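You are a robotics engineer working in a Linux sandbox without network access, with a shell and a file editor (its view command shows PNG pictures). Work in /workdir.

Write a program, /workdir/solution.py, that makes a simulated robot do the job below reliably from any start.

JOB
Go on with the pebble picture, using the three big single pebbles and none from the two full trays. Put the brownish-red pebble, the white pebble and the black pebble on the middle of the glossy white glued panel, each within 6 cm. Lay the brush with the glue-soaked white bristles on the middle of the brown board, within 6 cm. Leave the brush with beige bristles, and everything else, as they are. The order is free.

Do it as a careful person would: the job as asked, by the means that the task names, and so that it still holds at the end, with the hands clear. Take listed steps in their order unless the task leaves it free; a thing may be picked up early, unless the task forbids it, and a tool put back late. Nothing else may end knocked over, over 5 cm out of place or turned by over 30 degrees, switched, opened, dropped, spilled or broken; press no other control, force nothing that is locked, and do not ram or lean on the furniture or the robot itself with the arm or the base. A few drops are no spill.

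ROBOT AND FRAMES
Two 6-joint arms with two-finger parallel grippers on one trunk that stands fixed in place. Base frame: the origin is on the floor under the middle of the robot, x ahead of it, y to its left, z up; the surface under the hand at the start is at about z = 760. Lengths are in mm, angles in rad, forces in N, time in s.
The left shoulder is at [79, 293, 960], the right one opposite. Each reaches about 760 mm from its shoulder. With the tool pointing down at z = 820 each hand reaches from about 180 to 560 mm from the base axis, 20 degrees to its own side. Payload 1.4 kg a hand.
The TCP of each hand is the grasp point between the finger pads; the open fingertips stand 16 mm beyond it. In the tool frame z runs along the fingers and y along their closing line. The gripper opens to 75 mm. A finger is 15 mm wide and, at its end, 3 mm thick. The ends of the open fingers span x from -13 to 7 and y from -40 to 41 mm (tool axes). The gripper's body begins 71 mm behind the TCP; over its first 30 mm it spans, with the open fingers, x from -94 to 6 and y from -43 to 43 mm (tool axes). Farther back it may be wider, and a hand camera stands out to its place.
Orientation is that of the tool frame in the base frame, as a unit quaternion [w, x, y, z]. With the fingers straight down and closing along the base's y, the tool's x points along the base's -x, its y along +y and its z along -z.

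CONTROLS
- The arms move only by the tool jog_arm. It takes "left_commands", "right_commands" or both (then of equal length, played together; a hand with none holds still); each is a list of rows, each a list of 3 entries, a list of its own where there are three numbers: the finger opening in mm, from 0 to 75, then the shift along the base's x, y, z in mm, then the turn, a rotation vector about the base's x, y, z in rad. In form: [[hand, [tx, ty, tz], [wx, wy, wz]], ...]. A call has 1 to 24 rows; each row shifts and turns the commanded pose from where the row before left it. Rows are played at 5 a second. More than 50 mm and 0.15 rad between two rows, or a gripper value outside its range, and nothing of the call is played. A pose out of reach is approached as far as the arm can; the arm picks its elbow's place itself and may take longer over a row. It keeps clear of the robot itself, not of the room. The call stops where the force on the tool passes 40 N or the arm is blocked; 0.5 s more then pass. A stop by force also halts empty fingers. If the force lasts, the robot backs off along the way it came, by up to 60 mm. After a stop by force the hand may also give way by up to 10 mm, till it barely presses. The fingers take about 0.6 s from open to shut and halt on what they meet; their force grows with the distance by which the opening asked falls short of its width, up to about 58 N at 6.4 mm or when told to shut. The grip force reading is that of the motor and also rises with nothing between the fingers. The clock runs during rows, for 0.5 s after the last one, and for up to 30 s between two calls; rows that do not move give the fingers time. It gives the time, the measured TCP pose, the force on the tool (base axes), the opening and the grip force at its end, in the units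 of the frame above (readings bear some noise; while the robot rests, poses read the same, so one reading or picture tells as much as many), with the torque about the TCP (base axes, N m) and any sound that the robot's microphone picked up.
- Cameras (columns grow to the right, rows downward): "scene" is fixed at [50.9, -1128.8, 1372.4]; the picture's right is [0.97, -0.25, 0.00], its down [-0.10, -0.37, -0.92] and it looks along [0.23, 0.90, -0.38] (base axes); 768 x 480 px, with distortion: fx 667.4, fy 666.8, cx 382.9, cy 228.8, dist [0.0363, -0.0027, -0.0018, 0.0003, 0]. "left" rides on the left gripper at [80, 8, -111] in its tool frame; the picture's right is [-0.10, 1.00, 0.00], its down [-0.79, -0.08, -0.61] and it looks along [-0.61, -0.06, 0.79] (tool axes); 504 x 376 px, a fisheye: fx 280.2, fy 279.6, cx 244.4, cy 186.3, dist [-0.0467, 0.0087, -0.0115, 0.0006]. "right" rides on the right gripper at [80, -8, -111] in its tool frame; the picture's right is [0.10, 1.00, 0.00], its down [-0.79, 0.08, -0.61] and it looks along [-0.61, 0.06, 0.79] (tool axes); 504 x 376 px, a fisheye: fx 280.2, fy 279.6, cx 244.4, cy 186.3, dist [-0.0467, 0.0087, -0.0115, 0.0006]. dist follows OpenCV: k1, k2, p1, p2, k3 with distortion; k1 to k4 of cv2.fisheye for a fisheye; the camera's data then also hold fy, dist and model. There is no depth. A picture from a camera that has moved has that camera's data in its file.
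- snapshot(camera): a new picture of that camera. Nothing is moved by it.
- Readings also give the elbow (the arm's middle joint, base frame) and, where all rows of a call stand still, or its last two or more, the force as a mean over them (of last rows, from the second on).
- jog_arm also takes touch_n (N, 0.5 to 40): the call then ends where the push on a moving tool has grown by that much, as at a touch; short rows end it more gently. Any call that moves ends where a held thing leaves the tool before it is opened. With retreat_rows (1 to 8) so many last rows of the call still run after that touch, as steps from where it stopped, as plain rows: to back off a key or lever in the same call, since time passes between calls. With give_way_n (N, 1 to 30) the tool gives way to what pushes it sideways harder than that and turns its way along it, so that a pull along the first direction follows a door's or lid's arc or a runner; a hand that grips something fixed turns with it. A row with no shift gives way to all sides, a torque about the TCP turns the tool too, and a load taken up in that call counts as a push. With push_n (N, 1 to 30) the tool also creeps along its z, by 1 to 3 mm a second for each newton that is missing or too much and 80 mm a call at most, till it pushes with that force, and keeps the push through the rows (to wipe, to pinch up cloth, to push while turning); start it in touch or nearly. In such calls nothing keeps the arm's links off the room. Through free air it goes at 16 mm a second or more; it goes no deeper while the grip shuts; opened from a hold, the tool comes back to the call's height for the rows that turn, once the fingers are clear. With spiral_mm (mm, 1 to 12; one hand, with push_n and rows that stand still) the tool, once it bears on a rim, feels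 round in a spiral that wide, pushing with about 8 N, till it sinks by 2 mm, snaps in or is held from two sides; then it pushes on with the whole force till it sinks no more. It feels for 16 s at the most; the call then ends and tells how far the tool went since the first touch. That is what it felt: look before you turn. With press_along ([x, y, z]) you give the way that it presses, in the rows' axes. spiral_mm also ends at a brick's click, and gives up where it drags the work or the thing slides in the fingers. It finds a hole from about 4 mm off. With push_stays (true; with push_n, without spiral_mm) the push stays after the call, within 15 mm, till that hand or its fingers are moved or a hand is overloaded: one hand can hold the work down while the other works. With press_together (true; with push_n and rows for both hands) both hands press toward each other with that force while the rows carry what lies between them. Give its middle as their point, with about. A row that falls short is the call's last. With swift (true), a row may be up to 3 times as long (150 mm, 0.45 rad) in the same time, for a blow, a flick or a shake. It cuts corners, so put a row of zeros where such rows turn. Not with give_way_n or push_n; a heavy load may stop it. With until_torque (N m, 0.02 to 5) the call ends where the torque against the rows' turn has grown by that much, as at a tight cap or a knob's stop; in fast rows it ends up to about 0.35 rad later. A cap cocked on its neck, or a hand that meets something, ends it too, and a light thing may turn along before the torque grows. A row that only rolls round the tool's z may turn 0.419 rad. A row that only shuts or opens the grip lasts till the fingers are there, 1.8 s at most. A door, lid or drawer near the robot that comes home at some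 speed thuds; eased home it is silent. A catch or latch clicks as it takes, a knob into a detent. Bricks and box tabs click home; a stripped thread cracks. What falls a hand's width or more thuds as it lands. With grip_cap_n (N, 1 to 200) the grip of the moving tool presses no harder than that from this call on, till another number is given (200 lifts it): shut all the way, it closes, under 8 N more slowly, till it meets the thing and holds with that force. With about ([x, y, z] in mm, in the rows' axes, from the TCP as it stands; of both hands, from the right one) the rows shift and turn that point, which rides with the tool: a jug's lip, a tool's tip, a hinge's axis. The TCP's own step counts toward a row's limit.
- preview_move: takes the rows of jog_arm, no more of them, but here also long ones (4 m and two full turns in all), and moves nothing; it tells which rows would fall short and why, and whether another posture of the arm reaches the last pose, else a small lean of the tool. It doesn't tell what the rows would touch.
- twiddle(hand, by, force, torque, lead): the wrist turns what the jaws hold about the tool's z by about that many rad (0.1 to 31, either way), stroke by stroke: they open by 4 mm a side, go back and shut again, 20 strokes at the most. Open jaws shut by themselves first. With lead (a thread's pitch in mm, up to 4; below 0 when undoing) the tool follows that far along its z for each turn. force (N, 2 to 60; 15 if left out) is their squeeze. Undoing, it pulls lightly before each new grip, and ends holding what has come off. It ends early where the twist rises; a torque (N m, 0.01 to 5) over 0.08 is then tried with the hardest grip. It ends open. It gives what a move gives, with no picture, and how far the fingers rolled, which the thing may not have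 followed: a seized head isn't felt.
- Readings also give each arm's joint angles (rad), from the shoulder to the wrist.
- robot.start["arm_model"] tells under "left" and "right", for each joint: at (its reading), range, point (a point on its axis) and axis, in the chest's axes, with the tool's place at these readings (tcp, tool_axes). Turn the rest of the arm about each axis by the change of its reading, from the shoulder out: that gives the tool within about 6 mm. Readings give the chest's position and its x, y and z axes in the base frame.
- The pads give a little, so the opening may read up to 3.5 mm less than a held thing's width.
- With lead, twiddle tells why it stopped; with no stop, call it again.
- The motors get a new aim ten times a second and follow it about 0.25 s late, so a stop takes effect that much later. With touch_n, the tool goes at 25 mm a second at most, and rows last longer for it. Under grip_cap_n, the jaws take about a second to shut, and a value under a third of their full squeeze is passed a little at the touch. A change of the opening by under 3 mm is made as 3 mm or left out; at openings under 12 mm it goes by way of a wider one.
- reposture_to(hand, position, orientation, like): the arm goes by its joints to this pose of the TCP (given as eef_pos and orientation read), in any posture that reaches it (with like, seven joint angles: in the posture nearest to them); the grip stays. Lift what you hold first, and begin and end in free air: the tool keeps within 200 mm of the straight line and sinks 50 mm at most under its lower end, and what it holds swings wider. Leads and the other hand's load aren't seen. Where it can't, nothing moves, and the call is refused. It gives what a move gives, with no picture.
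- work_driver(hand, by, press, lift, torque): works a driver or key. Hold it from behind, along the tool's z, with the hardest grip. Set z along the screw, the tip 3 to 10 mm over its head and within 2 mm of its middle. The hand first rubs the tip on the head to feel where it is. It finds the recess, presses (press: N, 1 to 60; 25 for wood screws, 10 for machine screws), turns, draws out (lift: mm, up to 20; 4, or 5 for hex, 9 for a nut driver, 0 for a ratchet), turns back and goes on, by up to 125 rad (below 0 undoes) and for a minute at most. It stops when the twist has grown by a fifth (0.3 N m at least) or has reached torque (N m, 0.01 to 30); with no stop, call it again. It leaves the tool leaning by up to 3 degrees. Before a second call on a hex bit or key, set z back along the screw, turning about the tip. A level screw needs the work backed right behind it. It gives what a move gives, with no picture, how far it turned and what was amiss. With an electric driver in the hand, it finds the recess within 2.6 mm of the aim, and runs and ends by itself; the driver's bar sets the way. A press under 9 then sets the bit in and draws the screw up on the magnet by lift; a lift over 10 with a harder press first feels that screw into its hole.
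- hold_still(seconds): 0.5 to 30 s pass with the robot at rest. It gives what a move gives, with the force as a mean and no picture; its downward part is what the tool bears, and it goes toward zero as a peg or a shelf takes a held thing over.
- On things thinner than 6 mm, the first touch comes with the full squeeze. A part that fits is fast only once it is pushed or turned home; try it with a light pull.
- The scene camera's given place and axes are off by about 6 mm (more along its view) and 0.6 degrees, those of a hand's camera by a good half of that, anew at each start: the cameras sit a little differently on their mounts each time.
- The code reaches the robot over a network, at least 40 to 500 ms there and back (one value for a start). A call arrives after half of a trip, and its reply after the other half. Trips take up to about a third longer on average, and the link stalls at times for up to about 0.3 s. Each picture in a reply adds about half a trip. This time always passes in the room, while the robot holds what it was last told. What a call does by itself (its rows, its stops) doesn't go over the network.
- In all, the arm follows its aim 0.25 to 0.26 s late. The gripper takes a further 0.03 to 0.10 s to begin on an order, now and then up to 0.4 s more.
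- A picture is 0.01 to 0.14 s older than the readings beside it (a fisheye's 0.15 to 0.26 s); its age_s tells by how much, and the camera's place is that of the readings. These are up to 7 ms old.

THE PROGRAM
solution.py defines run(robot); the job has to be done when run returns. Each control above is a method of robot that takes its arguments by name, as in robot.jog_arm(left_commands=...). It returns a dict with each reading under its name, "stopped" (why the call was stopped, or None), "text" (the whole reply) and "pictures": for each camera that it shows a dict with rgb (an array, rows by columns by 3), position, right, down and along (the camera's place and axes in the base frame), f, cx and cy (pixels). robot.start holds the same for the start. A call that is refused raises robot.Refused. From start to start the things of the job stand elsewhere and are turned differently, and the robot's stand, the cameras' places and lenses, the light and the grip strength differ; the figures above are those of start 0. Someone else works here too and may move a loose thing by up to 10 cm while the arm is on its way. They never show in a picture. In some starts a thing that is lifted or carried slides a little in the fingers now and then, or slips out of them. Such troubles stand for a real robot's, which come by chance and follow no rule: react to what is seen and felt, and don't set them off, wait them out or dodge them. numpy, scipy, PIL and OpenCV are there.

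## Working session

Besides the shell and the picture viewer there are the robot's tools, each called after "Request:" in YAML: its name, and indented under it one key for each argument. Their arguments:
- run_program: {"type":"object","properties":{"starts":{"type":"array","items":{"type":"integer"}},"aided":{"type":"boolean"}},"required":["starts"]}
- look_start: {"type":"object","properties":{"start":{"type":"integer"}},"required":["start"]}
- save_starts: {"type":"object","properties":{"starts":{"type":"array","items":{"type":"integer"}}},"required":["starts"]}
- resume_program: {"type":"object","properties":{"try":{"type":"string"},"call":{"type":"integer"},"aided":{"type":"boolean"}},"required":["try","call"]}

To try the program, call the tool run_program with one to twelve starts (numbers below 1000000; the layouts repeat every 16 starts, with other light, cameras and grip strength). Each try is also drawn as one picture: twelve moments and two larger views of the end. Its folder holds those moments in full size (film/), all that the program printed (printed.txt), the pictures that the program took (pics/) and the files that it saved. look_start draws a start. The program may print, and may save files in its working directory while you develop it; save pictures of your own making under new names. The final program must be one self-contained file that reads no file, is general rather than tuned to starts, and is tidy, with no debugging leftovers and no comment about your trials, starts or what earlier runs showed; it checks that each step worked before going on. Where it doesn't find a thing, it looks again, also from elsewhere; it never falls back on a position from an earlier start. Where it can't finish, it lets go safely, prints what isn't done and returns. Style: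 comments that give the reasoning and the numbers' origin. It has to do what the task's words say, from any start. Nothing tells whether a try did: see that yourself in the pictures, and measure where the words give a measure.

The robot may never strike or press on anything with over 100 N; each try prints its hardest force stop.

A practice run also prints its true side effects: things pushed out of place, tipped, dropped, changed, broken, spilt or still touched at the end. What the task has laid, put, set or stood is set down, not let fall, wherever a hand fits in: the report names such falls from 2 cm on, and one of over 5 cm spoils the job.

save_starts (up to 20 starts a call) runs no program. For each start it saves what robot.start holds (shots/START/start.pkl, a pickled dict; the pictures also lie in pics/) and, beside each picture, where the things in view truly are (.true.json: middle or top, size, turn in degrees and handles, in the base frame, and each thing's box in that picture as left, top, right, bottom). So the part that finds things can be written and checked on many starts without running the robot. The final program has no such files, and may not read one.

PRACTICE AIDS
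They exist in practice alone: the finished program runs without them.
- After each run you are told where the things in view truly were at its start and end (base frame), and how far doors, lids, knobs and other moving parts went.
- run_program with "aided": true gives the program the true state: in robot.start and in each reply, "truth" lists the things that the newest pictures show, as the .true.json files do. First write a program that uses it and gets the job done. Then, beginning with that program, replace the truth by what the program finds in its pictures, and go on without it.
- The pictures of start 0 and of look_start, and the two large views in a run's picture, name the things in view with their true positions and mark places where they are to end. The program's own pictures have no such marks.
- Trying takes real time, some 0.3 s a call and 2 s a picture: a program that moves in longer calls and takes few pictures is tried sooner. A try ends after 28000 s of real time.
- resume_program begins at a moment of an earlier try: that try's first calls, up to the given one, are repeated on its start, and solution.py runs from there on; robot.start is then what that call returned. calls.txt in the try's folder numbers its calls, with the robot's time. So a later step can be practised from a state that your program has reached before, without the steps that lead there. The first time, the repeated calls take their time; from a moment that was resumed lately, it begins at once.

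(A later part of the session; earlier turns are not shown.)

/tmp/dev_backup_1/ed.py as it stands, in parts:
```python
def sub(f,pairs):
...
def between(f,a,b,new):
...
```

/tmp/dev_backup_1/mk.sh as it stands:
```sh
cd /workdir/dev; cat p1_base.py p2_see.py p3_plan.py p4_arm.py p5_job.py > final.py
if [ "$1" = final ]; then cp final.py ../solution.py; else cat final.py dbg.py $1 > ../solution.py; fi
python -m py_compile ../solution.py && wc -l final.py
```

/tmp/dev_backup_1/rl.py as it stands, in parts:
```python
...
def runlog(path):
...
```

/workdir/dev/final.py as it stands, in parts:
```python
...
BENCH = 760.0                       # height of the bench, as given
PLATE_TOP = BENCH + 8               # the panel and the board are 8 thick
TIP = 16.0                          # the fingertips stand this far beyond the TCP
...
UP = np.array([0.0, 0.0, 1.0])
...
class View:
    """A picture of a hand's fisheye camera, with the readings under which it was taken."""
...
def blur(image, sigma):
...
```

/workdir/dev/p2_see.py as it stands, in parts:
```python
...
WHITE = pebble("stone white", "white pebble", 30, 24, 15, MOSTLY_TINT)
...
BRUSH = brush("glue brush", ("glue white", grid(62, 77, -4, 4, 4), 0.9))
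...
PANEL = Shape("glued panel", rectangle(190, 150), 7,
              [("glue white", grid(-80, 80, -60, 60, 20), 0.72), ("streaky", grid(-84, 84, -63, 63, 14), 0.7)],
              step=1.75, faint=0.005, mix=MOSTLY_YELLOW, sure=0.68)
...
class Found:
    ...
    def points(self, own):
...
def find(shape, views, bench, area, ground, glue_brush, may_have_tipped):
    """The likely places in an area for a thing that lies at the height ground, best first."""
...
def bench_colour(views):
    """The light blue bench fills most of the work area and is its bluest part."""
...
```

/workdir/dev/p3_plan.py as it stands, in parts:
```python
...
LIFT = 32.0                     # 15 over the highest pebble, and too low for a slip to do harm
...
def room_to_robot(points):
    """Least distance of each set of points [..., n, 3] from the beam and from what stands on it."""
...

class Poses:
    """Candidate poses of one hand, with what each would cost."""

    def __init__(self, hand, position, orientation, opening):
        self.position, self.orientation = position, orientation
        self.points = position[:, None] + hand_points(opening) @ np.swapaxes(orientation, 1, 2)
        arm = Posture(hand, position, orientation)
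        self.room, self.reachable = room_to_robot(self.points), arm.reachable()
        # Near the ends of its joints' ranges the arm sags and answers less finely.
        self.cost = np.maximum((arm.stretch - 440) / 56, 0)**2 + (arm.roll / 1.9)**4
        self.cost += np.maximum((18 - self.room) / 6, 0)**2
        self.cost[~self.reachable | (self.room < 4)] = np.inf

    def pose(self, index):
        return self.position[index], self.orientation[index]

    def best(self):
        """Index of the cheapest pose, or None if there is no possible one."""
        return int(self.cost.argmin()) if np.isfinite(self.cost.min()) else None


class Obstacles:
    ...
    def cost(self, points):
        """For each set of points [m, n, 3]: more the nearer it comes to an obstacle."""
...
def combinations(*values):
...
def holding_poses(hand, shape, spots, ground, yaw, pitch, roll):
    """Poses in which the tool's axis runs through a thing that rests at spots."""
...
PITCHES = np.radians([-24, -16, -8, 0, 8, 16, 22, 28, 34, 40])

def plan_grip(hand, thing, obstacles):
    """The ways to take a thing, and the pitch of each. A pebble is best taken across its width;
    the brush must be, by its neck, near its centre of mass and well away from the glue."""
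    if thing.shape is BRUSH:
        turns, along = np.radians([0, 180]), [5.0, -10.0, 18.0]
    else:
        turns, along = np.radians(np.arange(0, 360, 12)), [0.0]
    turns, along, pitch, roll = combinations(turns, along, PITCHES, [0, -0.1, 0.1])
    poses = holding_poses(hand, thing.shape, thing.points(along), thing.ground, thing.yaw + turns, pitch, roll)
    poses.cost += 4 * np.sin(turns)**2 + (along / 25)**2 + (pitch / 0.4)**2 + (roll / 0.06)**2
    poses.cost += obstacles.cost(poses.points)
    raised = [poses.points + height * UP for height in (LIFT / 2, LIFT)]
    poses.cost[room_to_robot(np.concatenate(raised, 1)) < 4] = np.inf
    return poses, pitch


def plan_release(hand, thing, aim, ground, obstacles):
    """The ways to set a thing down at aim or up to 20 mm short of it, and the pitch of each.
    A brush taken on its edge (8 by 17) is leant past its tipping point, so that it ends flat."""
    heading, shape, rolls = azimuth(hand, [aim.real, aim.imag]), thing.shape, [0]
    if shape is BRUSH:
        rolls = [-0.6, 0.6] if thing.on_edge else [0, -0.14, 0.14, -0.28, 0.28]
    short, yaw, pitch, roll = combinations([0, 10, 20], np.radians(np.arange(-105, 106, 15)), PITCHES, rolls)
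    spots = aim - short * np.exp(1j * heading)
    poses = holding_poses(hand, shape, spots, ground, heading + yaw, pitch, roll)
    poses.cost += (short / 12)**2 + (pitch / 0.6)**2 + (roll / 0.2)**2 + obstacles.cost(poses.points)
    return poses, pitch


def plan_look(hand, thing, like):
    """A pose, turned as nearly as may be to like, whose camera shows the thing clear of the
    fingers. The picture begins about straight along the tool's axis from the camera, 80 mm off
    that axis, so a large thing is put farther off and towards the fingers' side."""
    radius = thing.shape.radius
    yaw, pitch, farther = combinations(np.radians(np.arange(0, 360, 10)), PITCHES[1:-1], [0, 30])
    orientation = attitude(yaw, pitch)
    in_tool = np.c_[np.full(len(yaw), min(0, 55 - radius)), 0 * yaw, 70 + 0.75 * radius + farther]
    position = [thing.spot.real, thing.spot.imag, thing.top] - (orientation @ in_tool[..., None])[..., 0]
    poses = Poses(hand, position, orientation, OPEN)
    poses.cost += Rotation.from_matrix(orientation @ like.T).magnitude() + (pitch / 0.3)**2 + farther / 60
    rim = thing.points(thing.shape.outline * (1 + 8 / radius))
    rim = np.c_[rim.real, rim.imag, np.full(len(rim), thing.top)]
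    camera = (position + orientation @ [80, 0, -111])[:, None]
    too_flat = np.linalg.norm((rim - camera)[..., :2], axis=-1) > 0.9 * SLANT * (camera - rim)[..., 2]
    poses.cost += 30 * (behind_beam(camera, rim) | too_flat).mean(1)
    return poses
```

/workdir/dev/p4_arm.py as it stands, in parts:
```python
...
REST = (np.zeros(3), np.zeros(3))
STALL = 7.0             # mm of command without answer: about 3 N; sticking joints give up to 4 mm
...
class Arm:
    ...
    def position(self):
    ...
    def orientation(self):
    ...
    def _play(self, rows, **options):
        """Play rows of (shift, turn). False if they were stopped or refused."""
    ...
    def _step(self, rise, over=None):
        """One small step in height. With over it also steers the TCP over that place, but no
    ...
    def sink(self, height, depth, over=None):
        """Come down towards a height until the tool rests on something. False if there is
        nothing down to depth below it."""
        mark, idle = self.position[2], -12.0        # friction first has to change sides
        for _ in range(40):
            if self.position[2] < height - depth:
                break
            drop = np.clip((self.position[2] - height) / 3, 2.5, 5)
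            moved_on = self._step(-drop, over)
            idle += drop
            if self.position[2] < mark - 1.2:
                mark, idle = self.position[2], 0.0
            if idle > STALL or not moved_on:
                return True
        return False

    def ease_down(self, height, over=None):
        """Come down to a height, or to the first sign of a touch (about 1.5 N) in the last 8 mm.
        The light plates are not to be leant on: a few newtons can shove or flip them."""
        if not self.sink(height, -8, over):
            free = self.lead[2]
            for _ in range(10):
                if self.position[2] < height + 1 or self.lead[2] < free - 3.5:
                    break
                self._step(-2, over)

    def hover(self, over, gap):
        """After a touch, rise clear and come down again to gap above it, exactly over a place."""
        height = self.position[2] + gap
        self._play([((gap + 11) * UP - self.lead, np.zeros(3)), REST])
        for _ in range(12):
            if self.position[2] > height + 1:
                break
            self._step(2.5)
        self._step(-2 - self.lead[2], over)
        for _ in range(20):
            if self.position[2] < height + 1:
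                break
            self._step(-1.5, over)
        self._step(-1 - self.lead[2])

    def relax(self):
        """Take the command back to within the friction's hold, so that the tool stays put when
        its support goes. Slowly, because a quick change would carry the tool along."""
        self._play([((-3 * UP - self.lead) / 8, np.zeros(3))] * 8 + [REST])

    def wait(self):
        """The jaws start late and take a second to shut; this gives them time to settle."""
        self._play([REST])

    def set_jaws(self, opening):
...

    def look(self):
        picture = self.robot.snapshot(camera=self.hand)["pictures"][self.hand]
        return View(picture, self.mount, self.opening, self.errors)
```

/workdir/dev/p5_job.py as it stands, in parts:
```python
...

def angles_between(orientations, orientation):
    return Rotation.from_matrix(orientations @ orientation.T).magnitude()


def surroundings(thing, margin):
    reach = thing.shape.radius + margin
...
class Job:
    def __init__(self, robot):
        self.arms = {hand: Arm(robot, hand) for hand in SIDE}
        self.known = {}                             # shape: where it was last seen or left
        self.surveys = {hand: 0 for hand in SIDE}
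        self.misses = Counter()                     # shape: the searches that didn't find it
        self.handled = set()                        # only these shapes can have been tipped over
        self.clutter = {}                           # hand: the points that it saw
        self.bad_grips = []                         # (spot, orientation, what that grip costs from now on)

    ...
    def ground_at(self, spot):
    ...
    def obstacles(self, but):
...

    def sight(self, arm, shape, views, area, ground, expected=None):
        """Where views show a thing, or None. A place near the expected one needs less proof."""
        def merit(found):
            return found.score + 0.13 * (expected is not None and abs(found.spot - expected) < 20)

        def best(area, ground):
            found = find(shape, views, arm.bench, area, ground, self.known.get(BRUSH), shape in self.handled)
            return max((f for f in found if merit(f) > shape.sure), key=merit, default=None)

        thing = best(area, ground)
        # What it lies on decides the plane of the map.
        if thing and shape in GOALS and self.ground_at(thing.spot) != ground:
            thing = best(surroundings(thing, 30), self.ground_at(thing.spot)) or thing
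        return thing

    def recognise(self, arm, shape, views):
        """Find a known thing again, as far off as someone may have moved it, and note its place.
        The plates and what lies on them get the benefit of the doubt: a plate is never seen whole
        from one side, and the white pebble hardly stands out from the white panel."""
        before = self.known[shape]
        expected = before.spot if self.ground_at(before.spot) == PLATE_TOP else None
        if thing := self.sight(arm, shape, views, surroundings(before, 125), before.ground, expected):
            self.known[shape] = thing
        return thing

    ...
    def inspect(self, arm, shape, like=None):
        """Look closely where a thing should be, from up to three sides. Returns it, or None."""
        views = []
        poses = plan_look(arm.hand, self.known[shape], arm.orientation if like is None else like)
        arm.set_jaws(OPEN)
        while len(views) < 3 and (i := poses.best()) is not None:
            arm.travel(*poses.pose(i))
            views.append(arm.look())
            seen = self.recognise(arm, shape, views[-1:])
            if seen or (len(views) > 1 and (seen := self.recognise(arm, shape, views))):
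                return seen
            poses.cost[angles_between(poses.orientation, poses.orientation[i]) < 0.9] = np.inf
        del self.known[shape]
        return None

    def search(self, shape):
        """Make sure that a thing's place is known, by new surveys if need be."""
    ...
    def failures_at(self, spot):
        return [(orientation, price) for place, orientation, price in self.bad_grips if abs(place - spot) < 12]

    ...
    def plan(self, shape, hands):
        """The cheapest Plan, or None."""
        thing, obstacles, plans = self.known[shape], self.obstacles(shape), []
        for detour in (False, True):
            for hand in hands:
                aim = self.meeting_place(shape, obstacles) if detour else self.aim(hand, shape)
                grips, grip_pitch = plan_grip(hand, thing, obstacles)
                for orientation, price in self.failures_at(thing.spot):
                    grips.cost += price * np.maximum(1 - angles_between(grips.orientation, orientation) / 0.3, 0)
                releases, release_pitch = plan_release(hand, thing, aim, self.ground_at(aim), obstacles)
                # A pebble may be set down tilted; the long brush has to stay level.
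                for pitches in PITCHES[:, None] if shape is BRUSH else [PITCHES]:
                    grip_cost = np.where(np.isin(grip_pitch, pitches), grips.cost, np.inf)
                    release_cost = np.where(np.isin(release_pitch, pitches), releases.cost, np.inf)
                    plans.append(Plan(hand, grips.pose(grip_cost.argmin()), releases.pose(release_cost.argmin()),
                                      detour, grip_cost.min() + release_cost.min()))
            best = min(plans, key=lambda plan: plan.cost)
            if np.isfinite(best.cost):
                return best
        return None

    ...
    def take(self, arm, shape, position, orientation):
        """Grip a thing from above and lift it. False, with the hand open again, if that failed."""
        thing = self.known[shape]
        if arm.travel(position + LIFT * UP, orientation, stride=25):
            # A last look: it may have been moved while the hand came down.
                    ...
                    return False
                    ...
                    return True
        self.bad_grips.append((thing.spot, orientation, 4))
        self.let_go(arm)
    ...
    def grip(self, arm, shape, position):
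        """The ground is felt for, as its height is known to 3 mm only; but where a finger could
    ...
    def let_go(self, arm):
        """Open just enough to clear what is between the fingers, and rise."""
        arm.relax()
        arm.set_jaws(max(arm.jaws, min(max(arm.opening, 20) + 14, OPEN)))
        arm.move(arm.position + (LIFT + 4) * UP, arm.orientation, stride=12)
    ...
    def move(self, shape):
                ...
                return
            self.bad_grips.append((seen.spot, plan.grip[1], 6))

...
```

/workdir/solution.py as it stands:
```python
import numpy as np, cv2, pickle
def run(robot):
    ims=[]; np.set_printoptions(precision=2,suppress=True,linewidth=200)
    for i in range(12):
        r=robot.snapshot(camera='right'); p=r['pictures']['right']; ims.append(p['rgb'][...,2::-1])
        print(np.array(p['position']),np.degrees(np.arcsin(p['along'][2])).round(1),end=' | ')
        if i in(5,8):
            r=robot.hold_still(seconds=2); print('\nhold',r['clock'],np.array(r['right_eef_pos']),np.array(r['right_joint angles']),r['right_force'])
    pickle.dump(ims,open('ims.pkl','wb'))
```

```bash
cd /workdir/dev && python - <<'E'
import glob,re,numpy as np
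o=[];h=[]
for f in sorted(glob.glob('../runs/01[46]*/log.txt')):
    prev=None
    for l in open(f):
        m=re.search(r' [lr] (\w+) .*-> \S+ \[(\S+) (\S+) (\S+)\].*op (\S+).*lead \[(\S+) (\S+) (\S+)\]',l)
        if not m: continue
        cur=(m[1],np.array([float(m[i]) for i in(2,3,4)]),np.array([float(m[i]) for i in(6,7,8)]))
        if cur[0]=='relax' and prev[0] in('ease_down','set_down'): o.append((prev[2][2],*(cur[1]-prev[1])))
        if cur[0]=='sink': t=cur[1][2]; tl=cur[2][2]
        if cur[0]=='set_jaws' and prev[0]=='hover': h.append((tl,prev[1][2]-t,cur[1][2]-t,float(m[5])))
        prev=cur
np.set_printoptions(precision=1,suppress=True,linewidth=200)
o=np.array(sorted(o)); print(o.T); h=np.array(sorted(h)); print(h.T)
E
```

```text
[[-14.6 -14.4 -13.5 -13.2 -12.1 -11.8 -11.8 -11.3 -11.2  -9.6  -8.6  -8.5  -8.4  -7.5  -7.2  -7.   -7.   -6.9  -6.5  -6.5  -6.2  -6.2  -6.   -5.6  -5.5  -5.4  -5.2  -5.2  -5.1  -4.9  -4.7  -4.6
   -4.5  -4.3  -4.3  -4.3  -4.2  -4.   -3.6  -3.4  -3.3  -2.7  -2.4  -0.5   1.7]
 [ -0.6   3.6  -0.1   3.9   0.3   0.4   3.2  -0.1   1.3   0.7   0.1   0.    0.1  -0.2   0.6   0.4   0.8   0.5  -0.2   0.4  -0.5   0.   -0.2   0.6   0.   -0.2  -0.6   0.3   0.4   0.2  -0.6  -0.1
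    4.3  -0.5  -0.2   0.6  -0.3   0.   -0.3  -1.    0.1  -0.8  -0.8  -0.6   1.1]
 [  0.3   2.6   1.2   2.3   1.    0.7   3.4   0.1   2.1  -0.1   0.3  -0.5  -0.6   0.1   0.1   0.2   1.    0.1  -1.4   0.2  -0.2  -0.4   0.1   0.2   0.5  -1.4   0.2  -0.4   0.5  -0.4   1.7   0.3
    0.   -0.6   0.5   1.   -1.3  -1.1  -0.4   1.5  -0.7  -0.4   0.4   0.5   0.2]
 [  3.9   5.7   1.    7.    2.9   0.4   5.2   0.5   3.7   0.3   0.1   0.4  -0.2   1.1   0.4   1.1   1.7   0.7  -0.7   0.2  -0.9   0.7  -0.5  -0.9   0.2   0.1  -0.7   0.   -0.6  -1.1   0.   -1.6
   -2.2  -0.5  -1.7   0.    0.1  -0.5  -1.7  -0.6  -1.2  -2.3  -2.6  -2.4  -1.1]]
[[-22.3 -20.3 -19.7 -18.7 -18.1 -17.8 -16.8 -16.2 -16.1 -16.1 -15.9 -15.8 -15.5 -15.3 -14.9 -14.6 -14.1 -13.7 -13.6 -13.4 -13.3 -13.2 -13.2 -13.  -13.  -12.8 -12.5 -12.5 -12.2 -12.2 -12.  -11.9
  -11.8 -11.7 -11.7 -11.6 -11.4 -11.1 -10.9 -10.8 -10.8 -10.7 -10.6 -10.5 -10.5 -10.5 -10.5 -10.5 -10.4 -10.3 -10.3 -10.2 -10.2 -10.1 -10.   -9.9  -9.8  -9.8  -9.7  -9.6  -9.5  -9.5  -9.2  -9.2
   -9.   -8.9  -8.8  -8.6  -8.4  -8.3  -8.2  -8.2  -8.1  -8.1  -8.   -7.9  -7.9  -7.8  -7.5  -7.4  -7.3  -7.   -7.   -6.1  -5.9  -5.8  -5.6  -4.    0.2]
 [  4.    0.7   5.4   1.1   3.7   3.2   2.8   6.    2.9   4.    3.4   5.    4.1   2.8   3.2   1.9   4.1   2.9   2.9   3.2   0.1   3.2   3.5   3.1   3.8   0.8   1.    1.9   2.8   3.6   2.8   3.2
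    1.8   2.5   3.8   2.8   3.5   3.1   3.4   0.7   0.9   0.8   0.8   1.4   2.7   2.7   2.9   3.2   0.5   1.6   2.3   0.3   2.5   0.1   0.8   1.5   0.3   3.3   3.3   0.4  -0.2   2.9   2.1   2.2
    1.    1.8   0.5   3.3   1.5   0.6   1.8   2.6   0.5   1.5   2.2   1.6   1.7   0.4   0.4   1.6   0.8   1.7   2.1   0.3   0.6   0.9   0.    0.1  -0.4]
 [  4.    0.7   5.5   2.5   3.6   3.2   3.6  11.5   1.8   4.2  10.6  11.5   5.9   2.4   2.5   1.9   4.1   3.    2.7   3.    0.3   2.7   3.6   2.3   3.7   2.5   0.    1.3   1.5   3.6   2.2   3.8
    1.8   2.8   3.5   2.7   3.3   3.1   2.4   0.6   0.7   0.4   0.    1.5   1.5   2.3   2.7   3.4   0.3   1.8   0.7   0.6   6.3  -0.3   1.4   1.3   0.5   2.7   2.6   0.3  -0.3   2.5   1.8   2.5
    1.2   0.8   0.9   3.    1.3   0.7   1.7   1.9   0.2   1.    1.6   1.5   1.7   0.5   0.3   0.9   0.4   0.8   0.7   0.    0.4   0.5  -0.2  -0.2  -0.7]
 [ 20.6  21.4  21.   21.4  21.4  27.6  20.6   0.   27.7  21.1   0.    0.   26.3  21.2  21.4  20.8  21.1  21.4  22.4  22.3   0.   21.4  22.2  21.5  20.8   0.   19.4  22.4  22.3  22.2  21.2  20.9
   13.5  20.7  22.3  21.1  22.4  22.1  22.2  21.4  13.5  21.4  21.3  13.2  22.4  22.2  22.4  20.6  21.4  14.7  25.   13.7   0.   13.4  21.4  28.1  20.8  20.7  22.4  21.3  14.1  23.3  22.3  21.
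   13.3  20.8  16.2  20.7  12.9  22.1  16.1  21.9  13.7  14.2  21.1  19.4  21.   12.9  20.9  28.1  21.   22.2  20.9  13.7  21.1  21.4  13.1  21.3  22.4]]
```

```bash
cd /workdir/dev && for d in ../runs/01[0-6]*; do [ -f $d/log.txt ] || continue; echo -n "$(basename $d | sed 's/.*start//'): "; for s in "glued panel" "white pebble" "glue brush"; do grep -E "find $s \[(0, 1|7, 8)" $d/log.txt | grep "None =>" | awk '{printf "%s ", $NF}'; echo -n "| "; done; echo; done | sort -u | column -c 200
```

```text
bash: column: command not found
```

```bash
cd /workdir/dev && for d in ../runs/01[0-6]*; do [ -f $d/log.txt ] || continue; echo -n "$(basename $d | sed 's/.*start//'): "; for s in "glued panel" "white pebble" "glue brush"; do grep -E "find $s \[(0, 1|7, 8)" $d/log.txt | grep "None =>" | awk '{printf "%s ", $NF}'; echo -n "| "; done; echo; done | sort -u | paste - - -
```

```text
101: 0.77 0.79 | 0.90 0.87 | 0.92 0.82 | 	103: 0.81 0.72 | 0.93 0.89 | 0.94 0.90 | 	104: None 0.78 | 0.91 0.92 | 0.92 0.93 | 
106: 0.92 0.77 | 0.88 0.87 | 0.94 0.79 | 	112: 0.74 0.81 | 0.94 0.84 | 0.93 0.87 | 	113: 0.79 0.84 | 0.89 0.91 | 0.93 None | 
115: 0.85 0.87 | 0.94 0.89 | 0.93 None | 	116: 0.80 0.72 | 0.85 0.91 | 0.94 0.89 | 	117: 0.78 0.71 | 0.93 0.86 | 0.94 0.85 | 
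118: 0.84 0.84 | 0.83 0.93 | 0.92 0.16 | 	119: 0.86 0.72 | 0.94 0.86 | 0.94 None | 	121: 0.88 0.87 | 0.93 0.86 | 0.94 0.87 | 
123: 0.82 0.79 | 0.91 0.89 | 0.93 0.87 | 	124: 0.87 0.85 | 0.93 0.90 | 0.92 0.67 | 	125: 0.88 0.86 | 0.89 0.92 | 0.92 None | 
126: 0.88 0.78 | 0.91 0.87 | 0.93 None | 	126: 0.89 0.77 | 0.69 0.87 | 0.91 0.26 | 	127: 0.87 0.89 | 0.88 0.91 | 0.95 0.89 | 
132: 0.77 0.74 | 0.84 0.91 | 0.94 0.92 | 	140: 0.87 0.85 | 0.91 0.91 | 0.90 0.68 | 	140: 0.87 0.85 | 0.92 0.91 | 0.91 0.63 | 
141: 0.87 0.86 | 0.90 0.93 | 0.93 None | 	142: 0.89 0.89 | 0.91 0.90 | 0.91 None | 	143: 0.90 0.89 | 0.88 0.92 | 0.94 0.88 | 
143: 0.90 0.90 | 0.88 0.92 | 0.94 0.89 | 	144: 0.84 0.87 | 0.92 0.86 | 0.94 0.89 | 	146: 0.88 0.88 | 0.92 0.93 | 0.93 0.92 | 
147: 0.87 0.85 | 0.93 0.89 | 0.93 None | 	149: 0.86 0.84 | 0.94 0.87 | 0.94 0.86 | 	151: 0.88 0.82 | 0.94 0.88 | 0.94 None | 
152: 0.80 0.85 | 0.78 0.88 | 0.85 0.87 | 		
```

```bash
cd /workdir/dev && cat > /tmp/e5.py <<'E'
import sys; sys.path.insert(0,'.')
from ed import *
# ---- arm
between('p4_arm.py','    def look(self):',None,'''    def look(self):
        """A picture is older than the pose that comes with it, and the soft arm takes a while to
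        settle. So one is used only when it repeats the one before, to about a pixel."""
        before = None
        for _ in range(10):
            picture = self.robot.snapshot(camera=self.hand)["pictures"][self.hand]
            light = blur(np.log(picture["rgb"][..., :3].mean(2) + 8), 1.5)
            light -= light.mean()
            if before is not None and np.percentile(abs(light - before), 95) < 0.1:     # grain gives 0.02
                break
            before = light
        return View(picture, self.mount, self.opening, self.errors)
''')
between('p4_arm.py','    def relax(self):','    def wait(','''    def relax(self):
        """After coming down, take the command back into the friction's hold, so that the tool
        neither creeps on nor drops when its support goes. More, or faster, would lift it."""
        self._play([(1.2 * UP, np.zeros(3))] * 4 + [REST])

''')
sub('p4_arm.py',[('''        self._step(-1 - self.lead[2])
''','''        self.relax()
'''),
('''            if idle > STALL or not moved_on:
''','''            # High up a touch is unlikely, and the joints are still breaking free one by one.
            if idle > STALL * (1 if self.position[2] < height + 11 else 2) or not moved_on:
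'''),
('''                self._step(-2, over)

''','''                self._step(-2, over)
        self.relax()

''')])
# ---- planning
between('p3_plan.py','def plan_grip(','def plan_release(','''def plan_grip(hand, thing, obstacles):
    """The ways to take a thing, and the pitch of each. A pebble is best taken across its width;
    the brush must be, by its neck, near its centre of mass and well away from the glue. Close to
    an obstacle the jaws come down off centre, and push the thing clear as they shut."""
    if thing.shape is BRUSH:
        turns, along, aside = np.radians([0, 180]), [5, -10, 18, -25], [0, -5, 5, -9, 9]
    else:
        turns, along, aside = np.radians(np.arange(0, 360, 12)), [0], [0, -7, 7]
    turns, along, aside, pitch, roll = combinations(turns, along, aside, PITCHES, [0, -0.1, 0.1])
    spots = thing.points(along + 1j * aside * np.exp(1j * turns))
    poses = holding_poses(hand, thing.shape, spots, thing.ground, thing.yaw + turns, pitch, roll)
    poses.cost += 4 * np.sin(turns)**2 + (along / 20)**2 + (aside / 5.5)**2 + (pitch / 0.4)**2 + (roll / 0.06)**2
    poses.cost += obstacles.cost(poses.points)
    raised = [poses.points + height * UP for height in (LIFT / 2, LIFT)]
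    poses.cost[room_to_robot(np.concatenate(raised, 1)) < 4] = np.inf
    return poses, pitch


''')
sub('p3_plan.py',[('''    def best(self):''','''    def likeness(self, position, orientation):
        """From 0 to 1: half for being turned like that pose, half for having the same fingertip places."""
        apart = self.position - position + (self.orientation - orientation)[:, :, 2] * TIP
        askew = np.cross(self.orientation[:, :, 1], orientation[:, 1])[:, 2]
        same_tips = 1 - np.linalg.norm(apart[:, :2], axis=1) / 7 - abs(askew) / 0.3
        same_turn = 1 - angles_between(self.orientation, orientation) / 0.3
        return (np.maximum(same_tips, 0) + np.maximum(same_turn, 0)) / 2

    def best(self):'''),
('''class Poses:''','''def angles_between(orientations, orientation):
    return Rotation.from_matrix(orientations @ orientation.T).magnitude()


class Poses:'''),
('poses.cost += Rotation.from_matrix(orientation @ like.T).magnitude() +','poses.cost += angles_between(orientation, like) +')])
# ---- job
sub('p5_job.py',[('''def angles_between(orientations, orientation):
    return Rotation.from_matrix(orientations @ orientation.T).magnitude()


''',''),
('# (spot, orientation, what that grip costs from now on)','# (the thing\'s spot, pose, what it costs from now on)'),
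('[(orientation, price) for place, orientation, price in','[(pose, price) for place, pose, price in'),
('''                for orientation, price in self.failures_at(thing.spot):
                    grips.cost += price * np.maximum(1 - angles_between(grips.orientation, orientation) / 0.3, 0)
''','''                for pose, price in self.failures_at(thing.spot):
                    grips.cost += price * grips.likeness(*pose)
'''),
('self.bad_grips.append((thing.spot, orientation, 4))','self.bad_grips.append((thing.spot, (position, orientation), 6))'),
('self.bad_grips.append((seen.spot, plan.grip[1], 6))','self.bad_grips.append((seen.spot, plan.grip, 12))'),
('''        arm.relax()
        arm.set_jaws(max''','''        arm.set_jaws(max'''),
('''ground, expected=None):
        """Where views show a thing, or None. A place near the expected one needs less proof."""
        def merit(found):
            return found.score + 0.13 * (expected is not None and abs(found.spot - expected) < 20)
''','''ground, trust=0.0):
        """Where views show a thing, or None. Its known place needs so much less proof."""
        def merit(found):
            return found.score + (trust if trust and abs(found.spot - self.known[shape].spot) < 20 else 0)
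'''),
('''    def recognise(self, arm, shape, views):''','''    def recognise(self, arm, shape, views, trust=0.13):'''),
('''        expected = before.spot if self.ground_at(before.spot) == PLATE_TOP else None
        if thing := self.sight(arm, shape, views, surroundings(before, 125), before.ground, expected):''',
'''        trust *= self.ground_at(before.spot) == PLATE_TOP
        if thing := self.sight(arm, shape, views, surroundings(before, 125), before.ground, trust):'''),
('''        del self.known[shape]
        return None
''','''        # Glare can burn out half of the white panel; the other half still shows that it has stayed.
        if shape is PANEL and views and (seen := self.recognise(arm, shape, views, trust=0.38)):
            return seen
        del self.known[shape]
        return None
''')])
E
python /tmp/e5.py && bash mk.sh && cat > d17.py <<'E'
exec(open('rl.py').read())
rng=np.random.default_rng(0)
def alter(V,gain,noise):
    out=[]
    for v in V:
        import copy; u=copy.copy(v)
        lin=(v.rgb/255.)**2.2*gain; u.rgb=np.clip(255*np.minimum(lin,1)**(1/2.2)+rng.normal(0,noise,v.rgb.shape),0,255).astype(np.uint8); out.append(u)
    return out
AREA={"left": (165, 770, -280, 560), "right": (165, 770, -520, 280)}
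for run in sys.argv[1:]:
    V,L=runlog(run)
    for vs in (V[:7],V[7:14]):
        print(run[-3:],vs[0].hand[0],'sat %.2f'%np.mean([(v.rgb[:200].min(2)>248).mean() for v in vs]),end=': ')
        for gain,noise in ((1,0),(1.4,0),(0.45,4)):
            W=alter(vs,gain,noise); b=bench_colour(W)
            for s in (PANEL,WHITE,BRUSH):
                r=find(s,W,b,AREA[vs[0].hand],BENCH,None,False)
                print('%.2f@%d,%d'%(r[0].score,r[0].spot.real,r[0].spot.imag) if r and s is PANEL else '%.2f'%r[0].score if r else '-',end=' ')
            print('|',end=' ')
        print(flush=True)
E
export OMP_NUM_THREADS=1; timeout 550 python d17.py 010_start104 016_start147 011_start117 016_start152 011_start116
```

```text
1296 final.py
104 l sat 0.04: 0.71@560,-93 0.91 0.92 | 0.35@558,1 0.91 0.91 | 0.45@590,-70 0.84 0.90 | 
104 r sat 0.00: 0.83@563,-94 0.92 0.92 | 0.83@563,-95 0.92 0.93 | 0.74@567,-95 0.71 0.89 | 
147 l sat 0.06: 0.87@489,-119 0.93 0.93 | 0.25@598,395 0.92 0.93 | 0.32@489,-119 0.89 0.91 | 
147 r sat 0.08: 0.85@493,-123 0.89 - | 0.47@490,-121 0.89 - | 0.75@493,-123 0.80 - | 
117 l sat 0.00: 0.85@557,-51 0.94 0.94 | 0.85@557,-50 0.93 0.94 | 0.75@551,-49 0.85 0.91 | 
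117 r sat 0.00: 0.85@551,-54 0.86 0.85 | 0.80@551,-55 0.86 0.85 | 0.72@555,-55 0.71 0.76 | 
152 l sat 0.00: 0.80@567,-96 0.78 0.85 | 0.80@567,-96 0.78 0.85 | 0.67@568,-96 0.69 0.83 | 
152 r sat 0.00: 0.85@568,-94 0.88 0.87 | 0.85@568,-94 0.86 0.87 | 0.75@569,-94 0.78 0.84 | 
116 l sat 0.00: 0.86@604,-127 0.84 0.94 | 0.86@604,-127 0.85 0.94 | 0.73@605,-127 0.75 0.93 | 
116 r sat 0.00: 0.79@601,-123 0.91 0.89 | 0.79@601,-124 0.91 0.89 | 0.72@601,-124 0.84 0.85 | 
```

```bash
cd /workdir; ls; ls dev runs | head -100; wc -l dev/p*.py solution.py
```

```text
__pycache__
dev
pics
runs
shots
solution.py
start0
dev:
ba.py
ba2.py
ba3.py
beam.py
c1.py
c10.py
c11.py
c12.py
c2.py
c3.py
c4.py
c5.py
c6.py
c7.py
c8.py
c9.py
cal1.pkl
cal3.pkl
cal7.pkl
calib.pkl
camerr.py
d1.py
d10.py
d11.py
d12.py
d13.py
d14.py
d15.py
d16.py
d17.py
d2.py
d3.py
d4.py
d5.py
d6.py
d7.py
d8.py
d9.py
data.py
dbg.py
ed.py
final.py
fing.py
free.pkl
kin.py
lib.py
mk.sh
p1_base.py
p2_see.py
p3_plan.py
p4_arm.py
p5_job.py
rl.py
st.sh
t_fric.py
t_prev.py
t_survey.py
tips.py
truepose.py
v1.py
v2.py
x1left.pkl
x1right.pkl
x3left.pkl
x3right.pkl
x7left.pkl
x7right.pkl
x_resume.py
x_slip.py
x_slip2.py

runs:
002_start0
003_start1
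003_start3
003_start7
005_start18
005_start20
005_start21
005_start24
005_start25
005_start26
005_start27
005_start28
005_start31
005_start33
005_start6
005_start9
006_start0
007_start0
008_start0
009_start0
009_start2
010_start101
010_start103
010_start104
010_start106
011_start112
011_start113
   357 dev/p1_base.py
   240 dev/p2_see.py
   168 dev/p3_plan.py
   214 dev/p4_arm.py
   317 dev/p5_job.py
  1372 solution.py
  2668 total
```

```bash
cd /workdir/dev; cat p1_base.py
```

```text
"""Three loose pebbles onto the glued panel, the glue brush onto the brown board.

Each hand first photographs the bench from several poses. These pictures show where things lie
and, by their overlap, how far the hand truly is from its readings. Each thing is then looked at
again from close by, gripped just above the bench, carried low, set down by touch and checked in
a new picture. Lengths are in mm, angles in rad, forces in N, all in the base frame.
"""
from collections import Counter
from dataclasses import dataclass, replace

import cv2
import numpy as np
from scipy.spatial.transform import Rotation

# ---------------------------------------------------------------------------------------------
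# The room and the robot

BENCH = 760.0                       # height of the bench, as given
PLATE_TOP = BENCH + 8               # the panel and the board are 8 thick
TIP = 16.0                          # the fingertips stand this far beyond the TCP
OPEN = 75.0
# The beam that carries both arms overhangs the bench (triangulated in the scene camera's pictures).
BEAM_FRONT, BEAM_BOTTOM, BEAM_TOP, BEAM_END = 162.0, 800.0, 860.0, 436.0

# Link lengths, read from the arm model: each arm turns about a vertical axis at ARM_BASE, has
# three parallel pitch joints, then a side-swing joint and a roll joint that cross at the wrist.
SIDE = {"left": 1, "right": -1}
ARM_BASE = {hand: np.array([60.0, 300.0 * side, 960.0]) for hand, side in SIDE.items()}
SHOULDER_OFFSET, UPPER_ARM, FOREARM, WRIST_DROP, FOREARM_BEND = 20.0, 264.0, 252.3, 73.6, 0.243
WRIST_TO_TCP = np.array([44.0, 0.0, 167.3])     # tool axes
UP = np.array([0.0, 0.0, 1.0])
TOOL_DOWN = np.diag([-1.0, 1.0, -1.0])


def turn(vector):
    """Rotation matrix (or matrices) of rotation vectors."""
    return Rotation.from_rotvec(vector).as_matrix()


def attitude(yaw, pitch=0.0, roll=0.0):
    """Tool orientation(s). Yaw 0 has the camera on the robot's side; a positive pitch swings the
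    fingers away from the camera about their closing line; roll puts one fingertip lower."""
    angles = np.stack(np.broadcast_arrays(yaw, -np.asarray(pitch), roll), -1)
    return Rotation.from_euler("ZYX", angles).as_matrix() @ TOOL_DOWN


def wrap(angle, period=2 * np.pi):
    return (angle + period / 2) % period - period / 2


def azimuth(hand, point):
    offset = np.asarray(point)[..., :2] - ARM_BASE[hand][:2]
    return np.arctan2(offset[..., 1], offset[..., 0])


class Posture:
    """Inverse kinematics, elbow up, for one pose of the TCP or for an array of them."""

    def __init__(self, hand, position, orientation):
        base = ARM_BASE[hand]
        self.wrist = position - orientation @ WRIST_TO_TCP
        heading = azimuth(hand, self.wrist)[..., None]
        out = np.cos(heading) * [1, 0, 0] + np.sin(heading) * [0, 1, 0]
        self.pitch_axis = np.cross(UP, out)
        self.roll_axis = orientation[..., 2]

        def dot(a, b):
            return (a * b).sum(-1, keepdims=True)

        lean = np.arctan2(dot(self.roll_axis, out), -dot(self.roll_axis, UP))
        self.swing_axis = np.cos(lean) * out + np.sin(lean) * UP
        self.shoulder = base + SHOULDER_OFFSET * out
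        self.knuckle = self.wrist + WRIST_DROP * (np.cos(lean) * UP - np.sin(lean) * out)
        span = self.knuckle - self.shoulder
        stretch = np.sqrt(dot(span, span))
        rise = np.arctan2(dot(span, UP), dot(span, out))

        def corner(near, far):
            return np.arccos(np.clip((near**2 + stretch**2 - far**2) / (2 * near * stretch), -1, 1))

        upper = rise + corner(UPPER_ARM, FOREARM)
        self.elbow = self.shoulder + UPPER_ARM * (np.cos(upper) * out + np.sin(upper) * UP)
        ahead = -orientation[..., 0]
        self.stretch = stretch[..., 0]
        self.flex = (rise - corner(FOREARM, UPPER_ARM) + np.pi / 2 - FOREARM_BEND - lean)[..., 0]
        self.swing = np.arcsin(dot(self.roll_axis, self.pitch_axis))[..., 0]
        self.roll = np.arctan2(dot(np.cross(ahead, self.swing_axis), self.roll_axis),
                               dot(self.swing_axis, ahead))[..., 0]

    def reachable(self):
        """The joints' ranges (1.54, 1.54, 2.06; stretch 516) less room for the reading errors."""
        return ((self.stretch < 496) & (self.stretch > 190) & (abs(self.flex) < 1.42)
                & (abs(self.swing) < 1.3) & (abs(self.roll) < 1.92))


class Errors:
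    """How one hand and its camera truly lie against their readings.

    The values are the zero offsets of the five joints after the first (which only turns the
    hand's whole map), the wrist's sag per 100 mm of lever, the height of the arm over the bench,
    and the shift and turn of the camera on its mount. SPREAD holds their expected sizes: 2 to 6
    degrees in all at the hand, mostly from the wrist; about 3.5 mm and 0.35 degrees at the camera.
    """
    SPREAD = np.array([0.015, 0.02, 0.05, 0.035, 0.04, 0.012, 4.0] + [2.2] * 3 + [0.004] * 3)

    def __init__(self, hand, values=None):
        self.hand = hand
        self.values = np.zeros(len(self.SPREAD)) if values is None else values
        self.mount_shift, self.mount_turn = self.values[7:10], turn(self.values[10:13])
        # The TCP is read about right straight ahead of the shoulder; that anchors the map.
        home = np.array([330.0, ARM_BASE[hand][1], 850.0])
        rotation, shift = self._joint_motion(home, TOOL_DOWN)
        self.anchor = home - (rotation @ home + shift) + self.values[6] * UP

    def _joint_motion(self, position, orientation):
        arm = Posture(self.hand, position, orientation)
        offsets = self.values[:5].copy()
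        offsets[2] += self.values[5] * np.cross(arm.wrist - arm.knuckle, -UP) @ arm.pitch_axis / 100
        axes = np.array([arm.pitch_axis] * 3 + [arm.swing_axis, arm.roll_axis])
        points = arm.shoulder, arm.elbow, arm.knuckle, arm.wrist, arm.wrist
        rotation, shift = np.eye(3), np.zeros(3)
        for step, point in zip(turn(axes * offsets[:, None]), points):
            shift = shift + rotation @ (point - step @ point)
            rotation = rotation @ step
        return rotation, shift

    def true_pose(self, position, orientation):
        rotation, shift = self._joint_motion(position, orientation)
        return rotation @ position + shift + self.anchor, rotation @ orientation

    def reading_for(self, position, orientation):
        """The inverse of true_pose; the errors change slowly, so a few rounds find it."""
        p, r = np.array(position, float), orientation
        for _ in range(4):
            true_p, true_r = self.true_pose(p, r)
            p, r = p + position - true_p, orientation @ true_r.T @ r
        return p, r


def finger_corners(opening):
    """Corners of the two wedge-shaped fingers in tool axes, [2, n, 3], from the given sizes and
    their outline in the hand cameras: 3 thick at the tip, 25 at the root."""
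    outline = np.array([(6, 0, TIP), (6, 3, TIP), (-4, 0, TIP), (-4, 3, TIP), (6, 25, -52),
                        (6, 25, -66), (-45, 0, -34), (-94, 0, -54), (-20, 25, -66)], float)
    outline[:, 1] += opening / 2
    return np.array([outline * [1, -1, 1], outline])


# ---------------------------------------------------------------------------------------------
# Pictures

class View:
    """A picture of a hand's fisheye camera, with the readings under which it was taken."""

    def __init__(self, picture, mount, opening, errors):
        self.lens = picture
        self.rgb = np.ascontiguousarray(picture["rgb"][..., :3])
        self.mount, self.opening = mount, opening
        place, axes = self.read_camera(picture)
        self.read_orientation = axes @ mount[1].T
        self.read_position = place - self.read_orientation @ mount[0]
        self.correct(errors)

    @staticmethod
    def read_camera(picture):
        axes = np.array([picture["right"], picture["down"], picture["along"]], float).T
        return np.array(picture["position"], float), Rotation.from_matrix(axes).as_matrix()

    def correct(self, errors):
        self.tcp, self.tool = errors.true_pose(self.read_position, self.read_orientation)
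        self.place = self.tcp + self.tool @ (self.mount[0] + errors.mount_shift)
        self.axes = self.tool @ self.mount[1] @ errors.mount_turn

    def _distortion(self, angle):
        k, square = self.lens["dist"], angle * angle
        return 1 + square * (k[0] + square * (k[1] + square * (k[2] + square * k[3])))

    def pixels(self, points):
        local = (points - self.place) @ self.axes
        radius = np.hypot(local[..., 0], local[..., 1]) + 1e-9
        angle = np.minimum(np.arctan2(radius, local[..., 2]), 1.3)      # 1.3: beyond the picture
        scale = (angle * self._distortion(angle) / radius)[..., None]
        lens = self.lens
        return local[..., :2] * scale * [lens["f"], lens["fy"]] + [lens["cx"], lens["cy"]]

    def rays(self, pixels):
        """Directions of pixels in the camera's own axes."""
        lens = self.lens
        flat = (pixels - [lens["cx"], lens["cy"]]) / [lens["f"], lens["fy"]]
        radius = np.linalg.norm(flat, axis=-1, keepdims=True) + 1e-9
        angle = radius
        for _ in range(8):
            angle = radius / self._distortion(angle)
        return np.concatenate([flat / radius * np.sin(angle), np.cos(angle)], -1)

    def tool_pixels(self, points):
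        return self.pixels(self.tcp + np.asarray(points, float) @ self.tool.T)

    def clear_pixels(self):
        """Mask of the pixels that show neither the hand itself nor the lens's black rim."""
        height, width = self.rgb.shape[:2]
        hidden = np.zeros((height, width), np.uint8)
        palm = [(x, y, z) for x in (6, -94) for y in (-50, 50) for z in (-58, -130)] + [(-94, 0, -44)]
        for part in (*finger_corners(self.opening), palm):
            cv2.fillConvexPoly(hidden, cv2.convexHull(self.tool_pixels(part).astype(np.int32)), 1)
        rows, columns = np.mgrid[:height, :width]
        hidden[np.hypot(columns - self.lens["cx"], rows - self.lens["cy"]) > 0.97 * self.lens["f"]] = 1
        hidden[rows > self.tool_pixels((-94, 0, -44))[1]] = 1
        return 1 - cv2.dilate(hidden, np.ones((9, 9), np.uint8))


def behind_beam(camera, points):
    """Whether the robot's beam hides these points of the bench from a camera at that place."""
    share = np.clip((BEAM_TOP - points[..., 2]) / (camera[..., 2] - points[..., 2]), 0, 1)
    crossing = points + share[..., None] * (camera - points)
    return ((np.minimum(crossing[..., 0], points[..., 0]) < BEAM_FRONT)
            & (abs(crossing[..., 1]) < BEAM_END + 15))


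SLANT = 1.9     # run over fall of a line of sight; flatter ones smear things too much to measure them


class TopView:
    """A view redrawn as a map of a level plane: rows run along x, columns along y.

    Colours are kept as logarithms, so that exposure and colour cast are mere offsets:
    light (mean), red (red over green) and yellow (green over blue).
    """

    def __init__(self, view, area, height, step, slant=SLANT):
        x0, x1, y0, y1 = area
        self.view, self.step, self.origin, self.height = view, step, np.array([x0, y0], float), height
        x, y = np.meshgrid(np.arange(x0, x1, step), np.arange(y0, y1, step), indexing="ij")
        points = np.stack([x, y, np.full(x.shape, height)], -1)
        self.pixels = view.pixels(points).astype(np.float32)
        smooth = cv2.GaussianBlur(view.rgb.astype(np.float32), (0, 0), 0.6)
        # The offset of 8 grey levels keeps the grain of black areas from counting as colour.
        rgb = cv2.remap(smooth, self.pixels, None, cv2.INTER_LINEAR)
        log = np.log(rgb + 8)
        self.colour = log @ np.float32([[1 / 3, 1, 0], [1 / 3, -1, 1], [1 / 3, 0, -1]])
        self.seen = cv2.remap(view.clear_pixels(), self.pixels, None, cv2.INTER_NEAREST) > 0
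        self.seen &= ~behind_beam(view.place, points - [4, 0, 0])
        aside, above = np.hypot(x - view.place[0], y - view.place[1]), view.place[2] - height
        self.seen &= aside < slant * above
        # How large it shows the bench; what is burnt out to white counts for a quarter.
        self.quality = 100 * above / (aside**2 + above**2) * (1 - 0.75 * blur(rgb.max(2) > 248, 3))

    def place(self, row_column):
        return self.origin + np.asarray(row_column) * self.step

    def index(self, xy):
        return (np.asarray(xy) - self.origin) / self.step


def square(size):
    return np.ones((size, size), np.uint8)


def blur(image, sigma):
    return cv2.GaussianBlur(np.asarray(image, np.float32), (0, 0), sigma)


# ---------------------------------------------------------------------------------------------
# A hand finds its own errors

WORK_AREA = (165, 770, -520, 560)       # x and y range of the bench that the hands can reach
FINGERTIPS = np.array([(6.0, -39.4, TIP), (6.0, 39.4, TIP)])    # as seen with the hand open


def fingertip_pixels(views):
    """Where the open fingertips show: they stay dark while the bench passes behind them."""
    brightness = np.sort([v.rgb.max(2) / np.median(v.rgb[:140].max(2)) for v in views], 0)
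    still = blur(brightness[-2], 0.6)
    found = []
    for u, v in views[0].tool_pixels(FINGERTIPS).round().astype(int):
        crop = cv2.resize(still[v - 18:v + 22, u - 20:u + 20], None, fx=4, fy=4, interpolation=cv2.INTER_CUBIC)
        dark = crop < np.percentile(crop, [5, 65]).mean()
        _, labels, stats, _ = cv2.connectedComponentsWithStats(dark.astype(np.uint8))
        rows, columns = np.nonzero(labels == 1 + stats[1:, cv2.CC_STAT_AREA].argmax())
        tip = rows < rows.min() + 16
        found.append([(columns[tip].mean() + 0.5) / 4 - 0.5 + u - 20, rows.min() / 4 - 0.5 + v - 18])
    return np.array(found)


def match_patches(a, b, reach):
    """Pixel pairs [n, 2, 2] of corners that two top views share, at most reach cells apart."""
    half = 10
    border = half + reach + 1
    usable = np.zeros(a.seen.shape, np.uint8)
    usable[border:-border, border:-border] = 1
    usable &= cv2.erode((a.seen & b.seen).astype(np.uint8), square(2 * half + 3))
    first, second = blur(a.colour, 1), blur(b.colour, 1)
    corners = cv2.goodFeaturesToTrack(first[..., 0] + 2 * first[..., 1], 60, 0.003, 10, mask=usable, blockSize=9)
    pairs = []
    for column, row in [] if corners is None else corners[:, 0].astype(int):
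        patch = first[row - half:row + half + 1, column - half:column + half + 1]
        if patch.std((0, 1)).max() < 0.035:         # no more than grain
            continue
        around = second[row - border + 1:row + border, column - border + 1:column + border]
        score = cv2.matchTemplate(around, patch, cv2.TM_CCOEFF_NORMED)
        _, best, _, (j, i) = cv2.minMaxLoc(score)
        rivals = score.copy()
        rivals[max(i - 3, 0):i + 4, max(j - 3, 0):j + 4] = -1
        # A straight edge or a repeated pattern fits in several places and tells nothing.
        if best < 0.85 or rivals.max() > best - 0.04 or not (0 < i < 2 * reach and 0 < j < 2 * reach):
            continue
        di, dj = (0.5 * (s[0] - s[2]) / (s[0] - 2 * s[1] + s[2] - 1e-9)
                  for s in (score[i - 1:i + 2, j], score[i, j - 1:j + 2]))
        there = b.place([row + i + di - reach, column + j + dj - reach])
        pairs.append([a.pixels[row, column], b.view.pixels(np.append(there, b.height))])
    return np.array(pairs).reshape(-1, 2, 2)


def calibrate(hand, views):
    """Fit the errors under which all views agree about the bench and about the fingertips.
    Returns them with the number of corner pairs that then agree within 2.5 mm."""
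    level = BENCH + 4               # most corners belong to things from 0 to 8 high
    tips = fingertip_pixels(views)
    spread = Errors.SPREAD

    def misfit(scaled, matches):
        errors = Errors(hand, scaled * spread)
        for view in views:
            view.correct(errors)
        gaps = []
        for pair, rays in matches:
            slopes = [r @ v.axes.T for v, r in zip(pair, rays)]
            slopes = [s[:, :2] / s[:, 2:] for s in slopes]
            spots = [v.place[:2] + s * (level - v.place[2]) for v, s in zip(pair, slopes)]
            # A corner's unknown height (4 mm) shifts it along the parallax, not across it.
            parallax = slopes[0] - slopes[1]
            size = np.linalg.norm(parallax, axis=1) + 1e-9
            (gx, gy), (px, py) = (spots[0] - spots[1]).T, parallax.T / size
            gaps.append(np.c_[(gx * px + gy * py) / np.hypot(1, 4 * size), gx * py - gy * px])
        return np.concatenate(gaps + [views[0].tool_pixels(FINGERTIPS) - tips])

    scaled = np.zeros(len(spread))
    gaps = misfit(scaled, [])
    for reach in (26, 8, 5):        # cells of 1.5 mm; at first the maps differ by up to 4 cm
        tops = [TopView(view, WORK_AREA, level, 1.5, slant=1.5) for view in views]
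        matches = []
        for n, a in enumerate(tops):
            for b in tops[:n]:
                pairs = match_patches(a, b, reach)
                matches.append(((a.view, b.view), (a.view.rays(pairs[:, 0]), b.view.rays(pairs[:, 1]))))
        for tolerance in (8, 4, 2, 1.5, 1.5):       # Gauss-Newton, ever stricter with outliers
            gaps = misfit(scaled, matches)
            weight = 0.4 / np.sqrt(1 + (gaps**2).sum(1) / tolerance**2)
            weight[-2:] = 1.5       # the fingertips are found to better than a pixel
            weight = np.repeat(weight, 2)
            slope = np.stack([(misfit(scaled + 1e-3 * unit, matches) - gaps).ravel() * 1e3
                              for unit in np.eye(len(spread))], 1)
            scaled = scaled - np.linalg.lstsq(np.r_[slope * weight[:, None], np.eye(len(spread))],
                                              np.r_[gaps.ravel() * weight, scaled], rcond=None)[0]
        gaps = misfit(scaled, matches)
    return Errors(hand, scaled * spread), int((np.linalg.norm(gaps[:-2], axis=1) < 2.5).sum())
```

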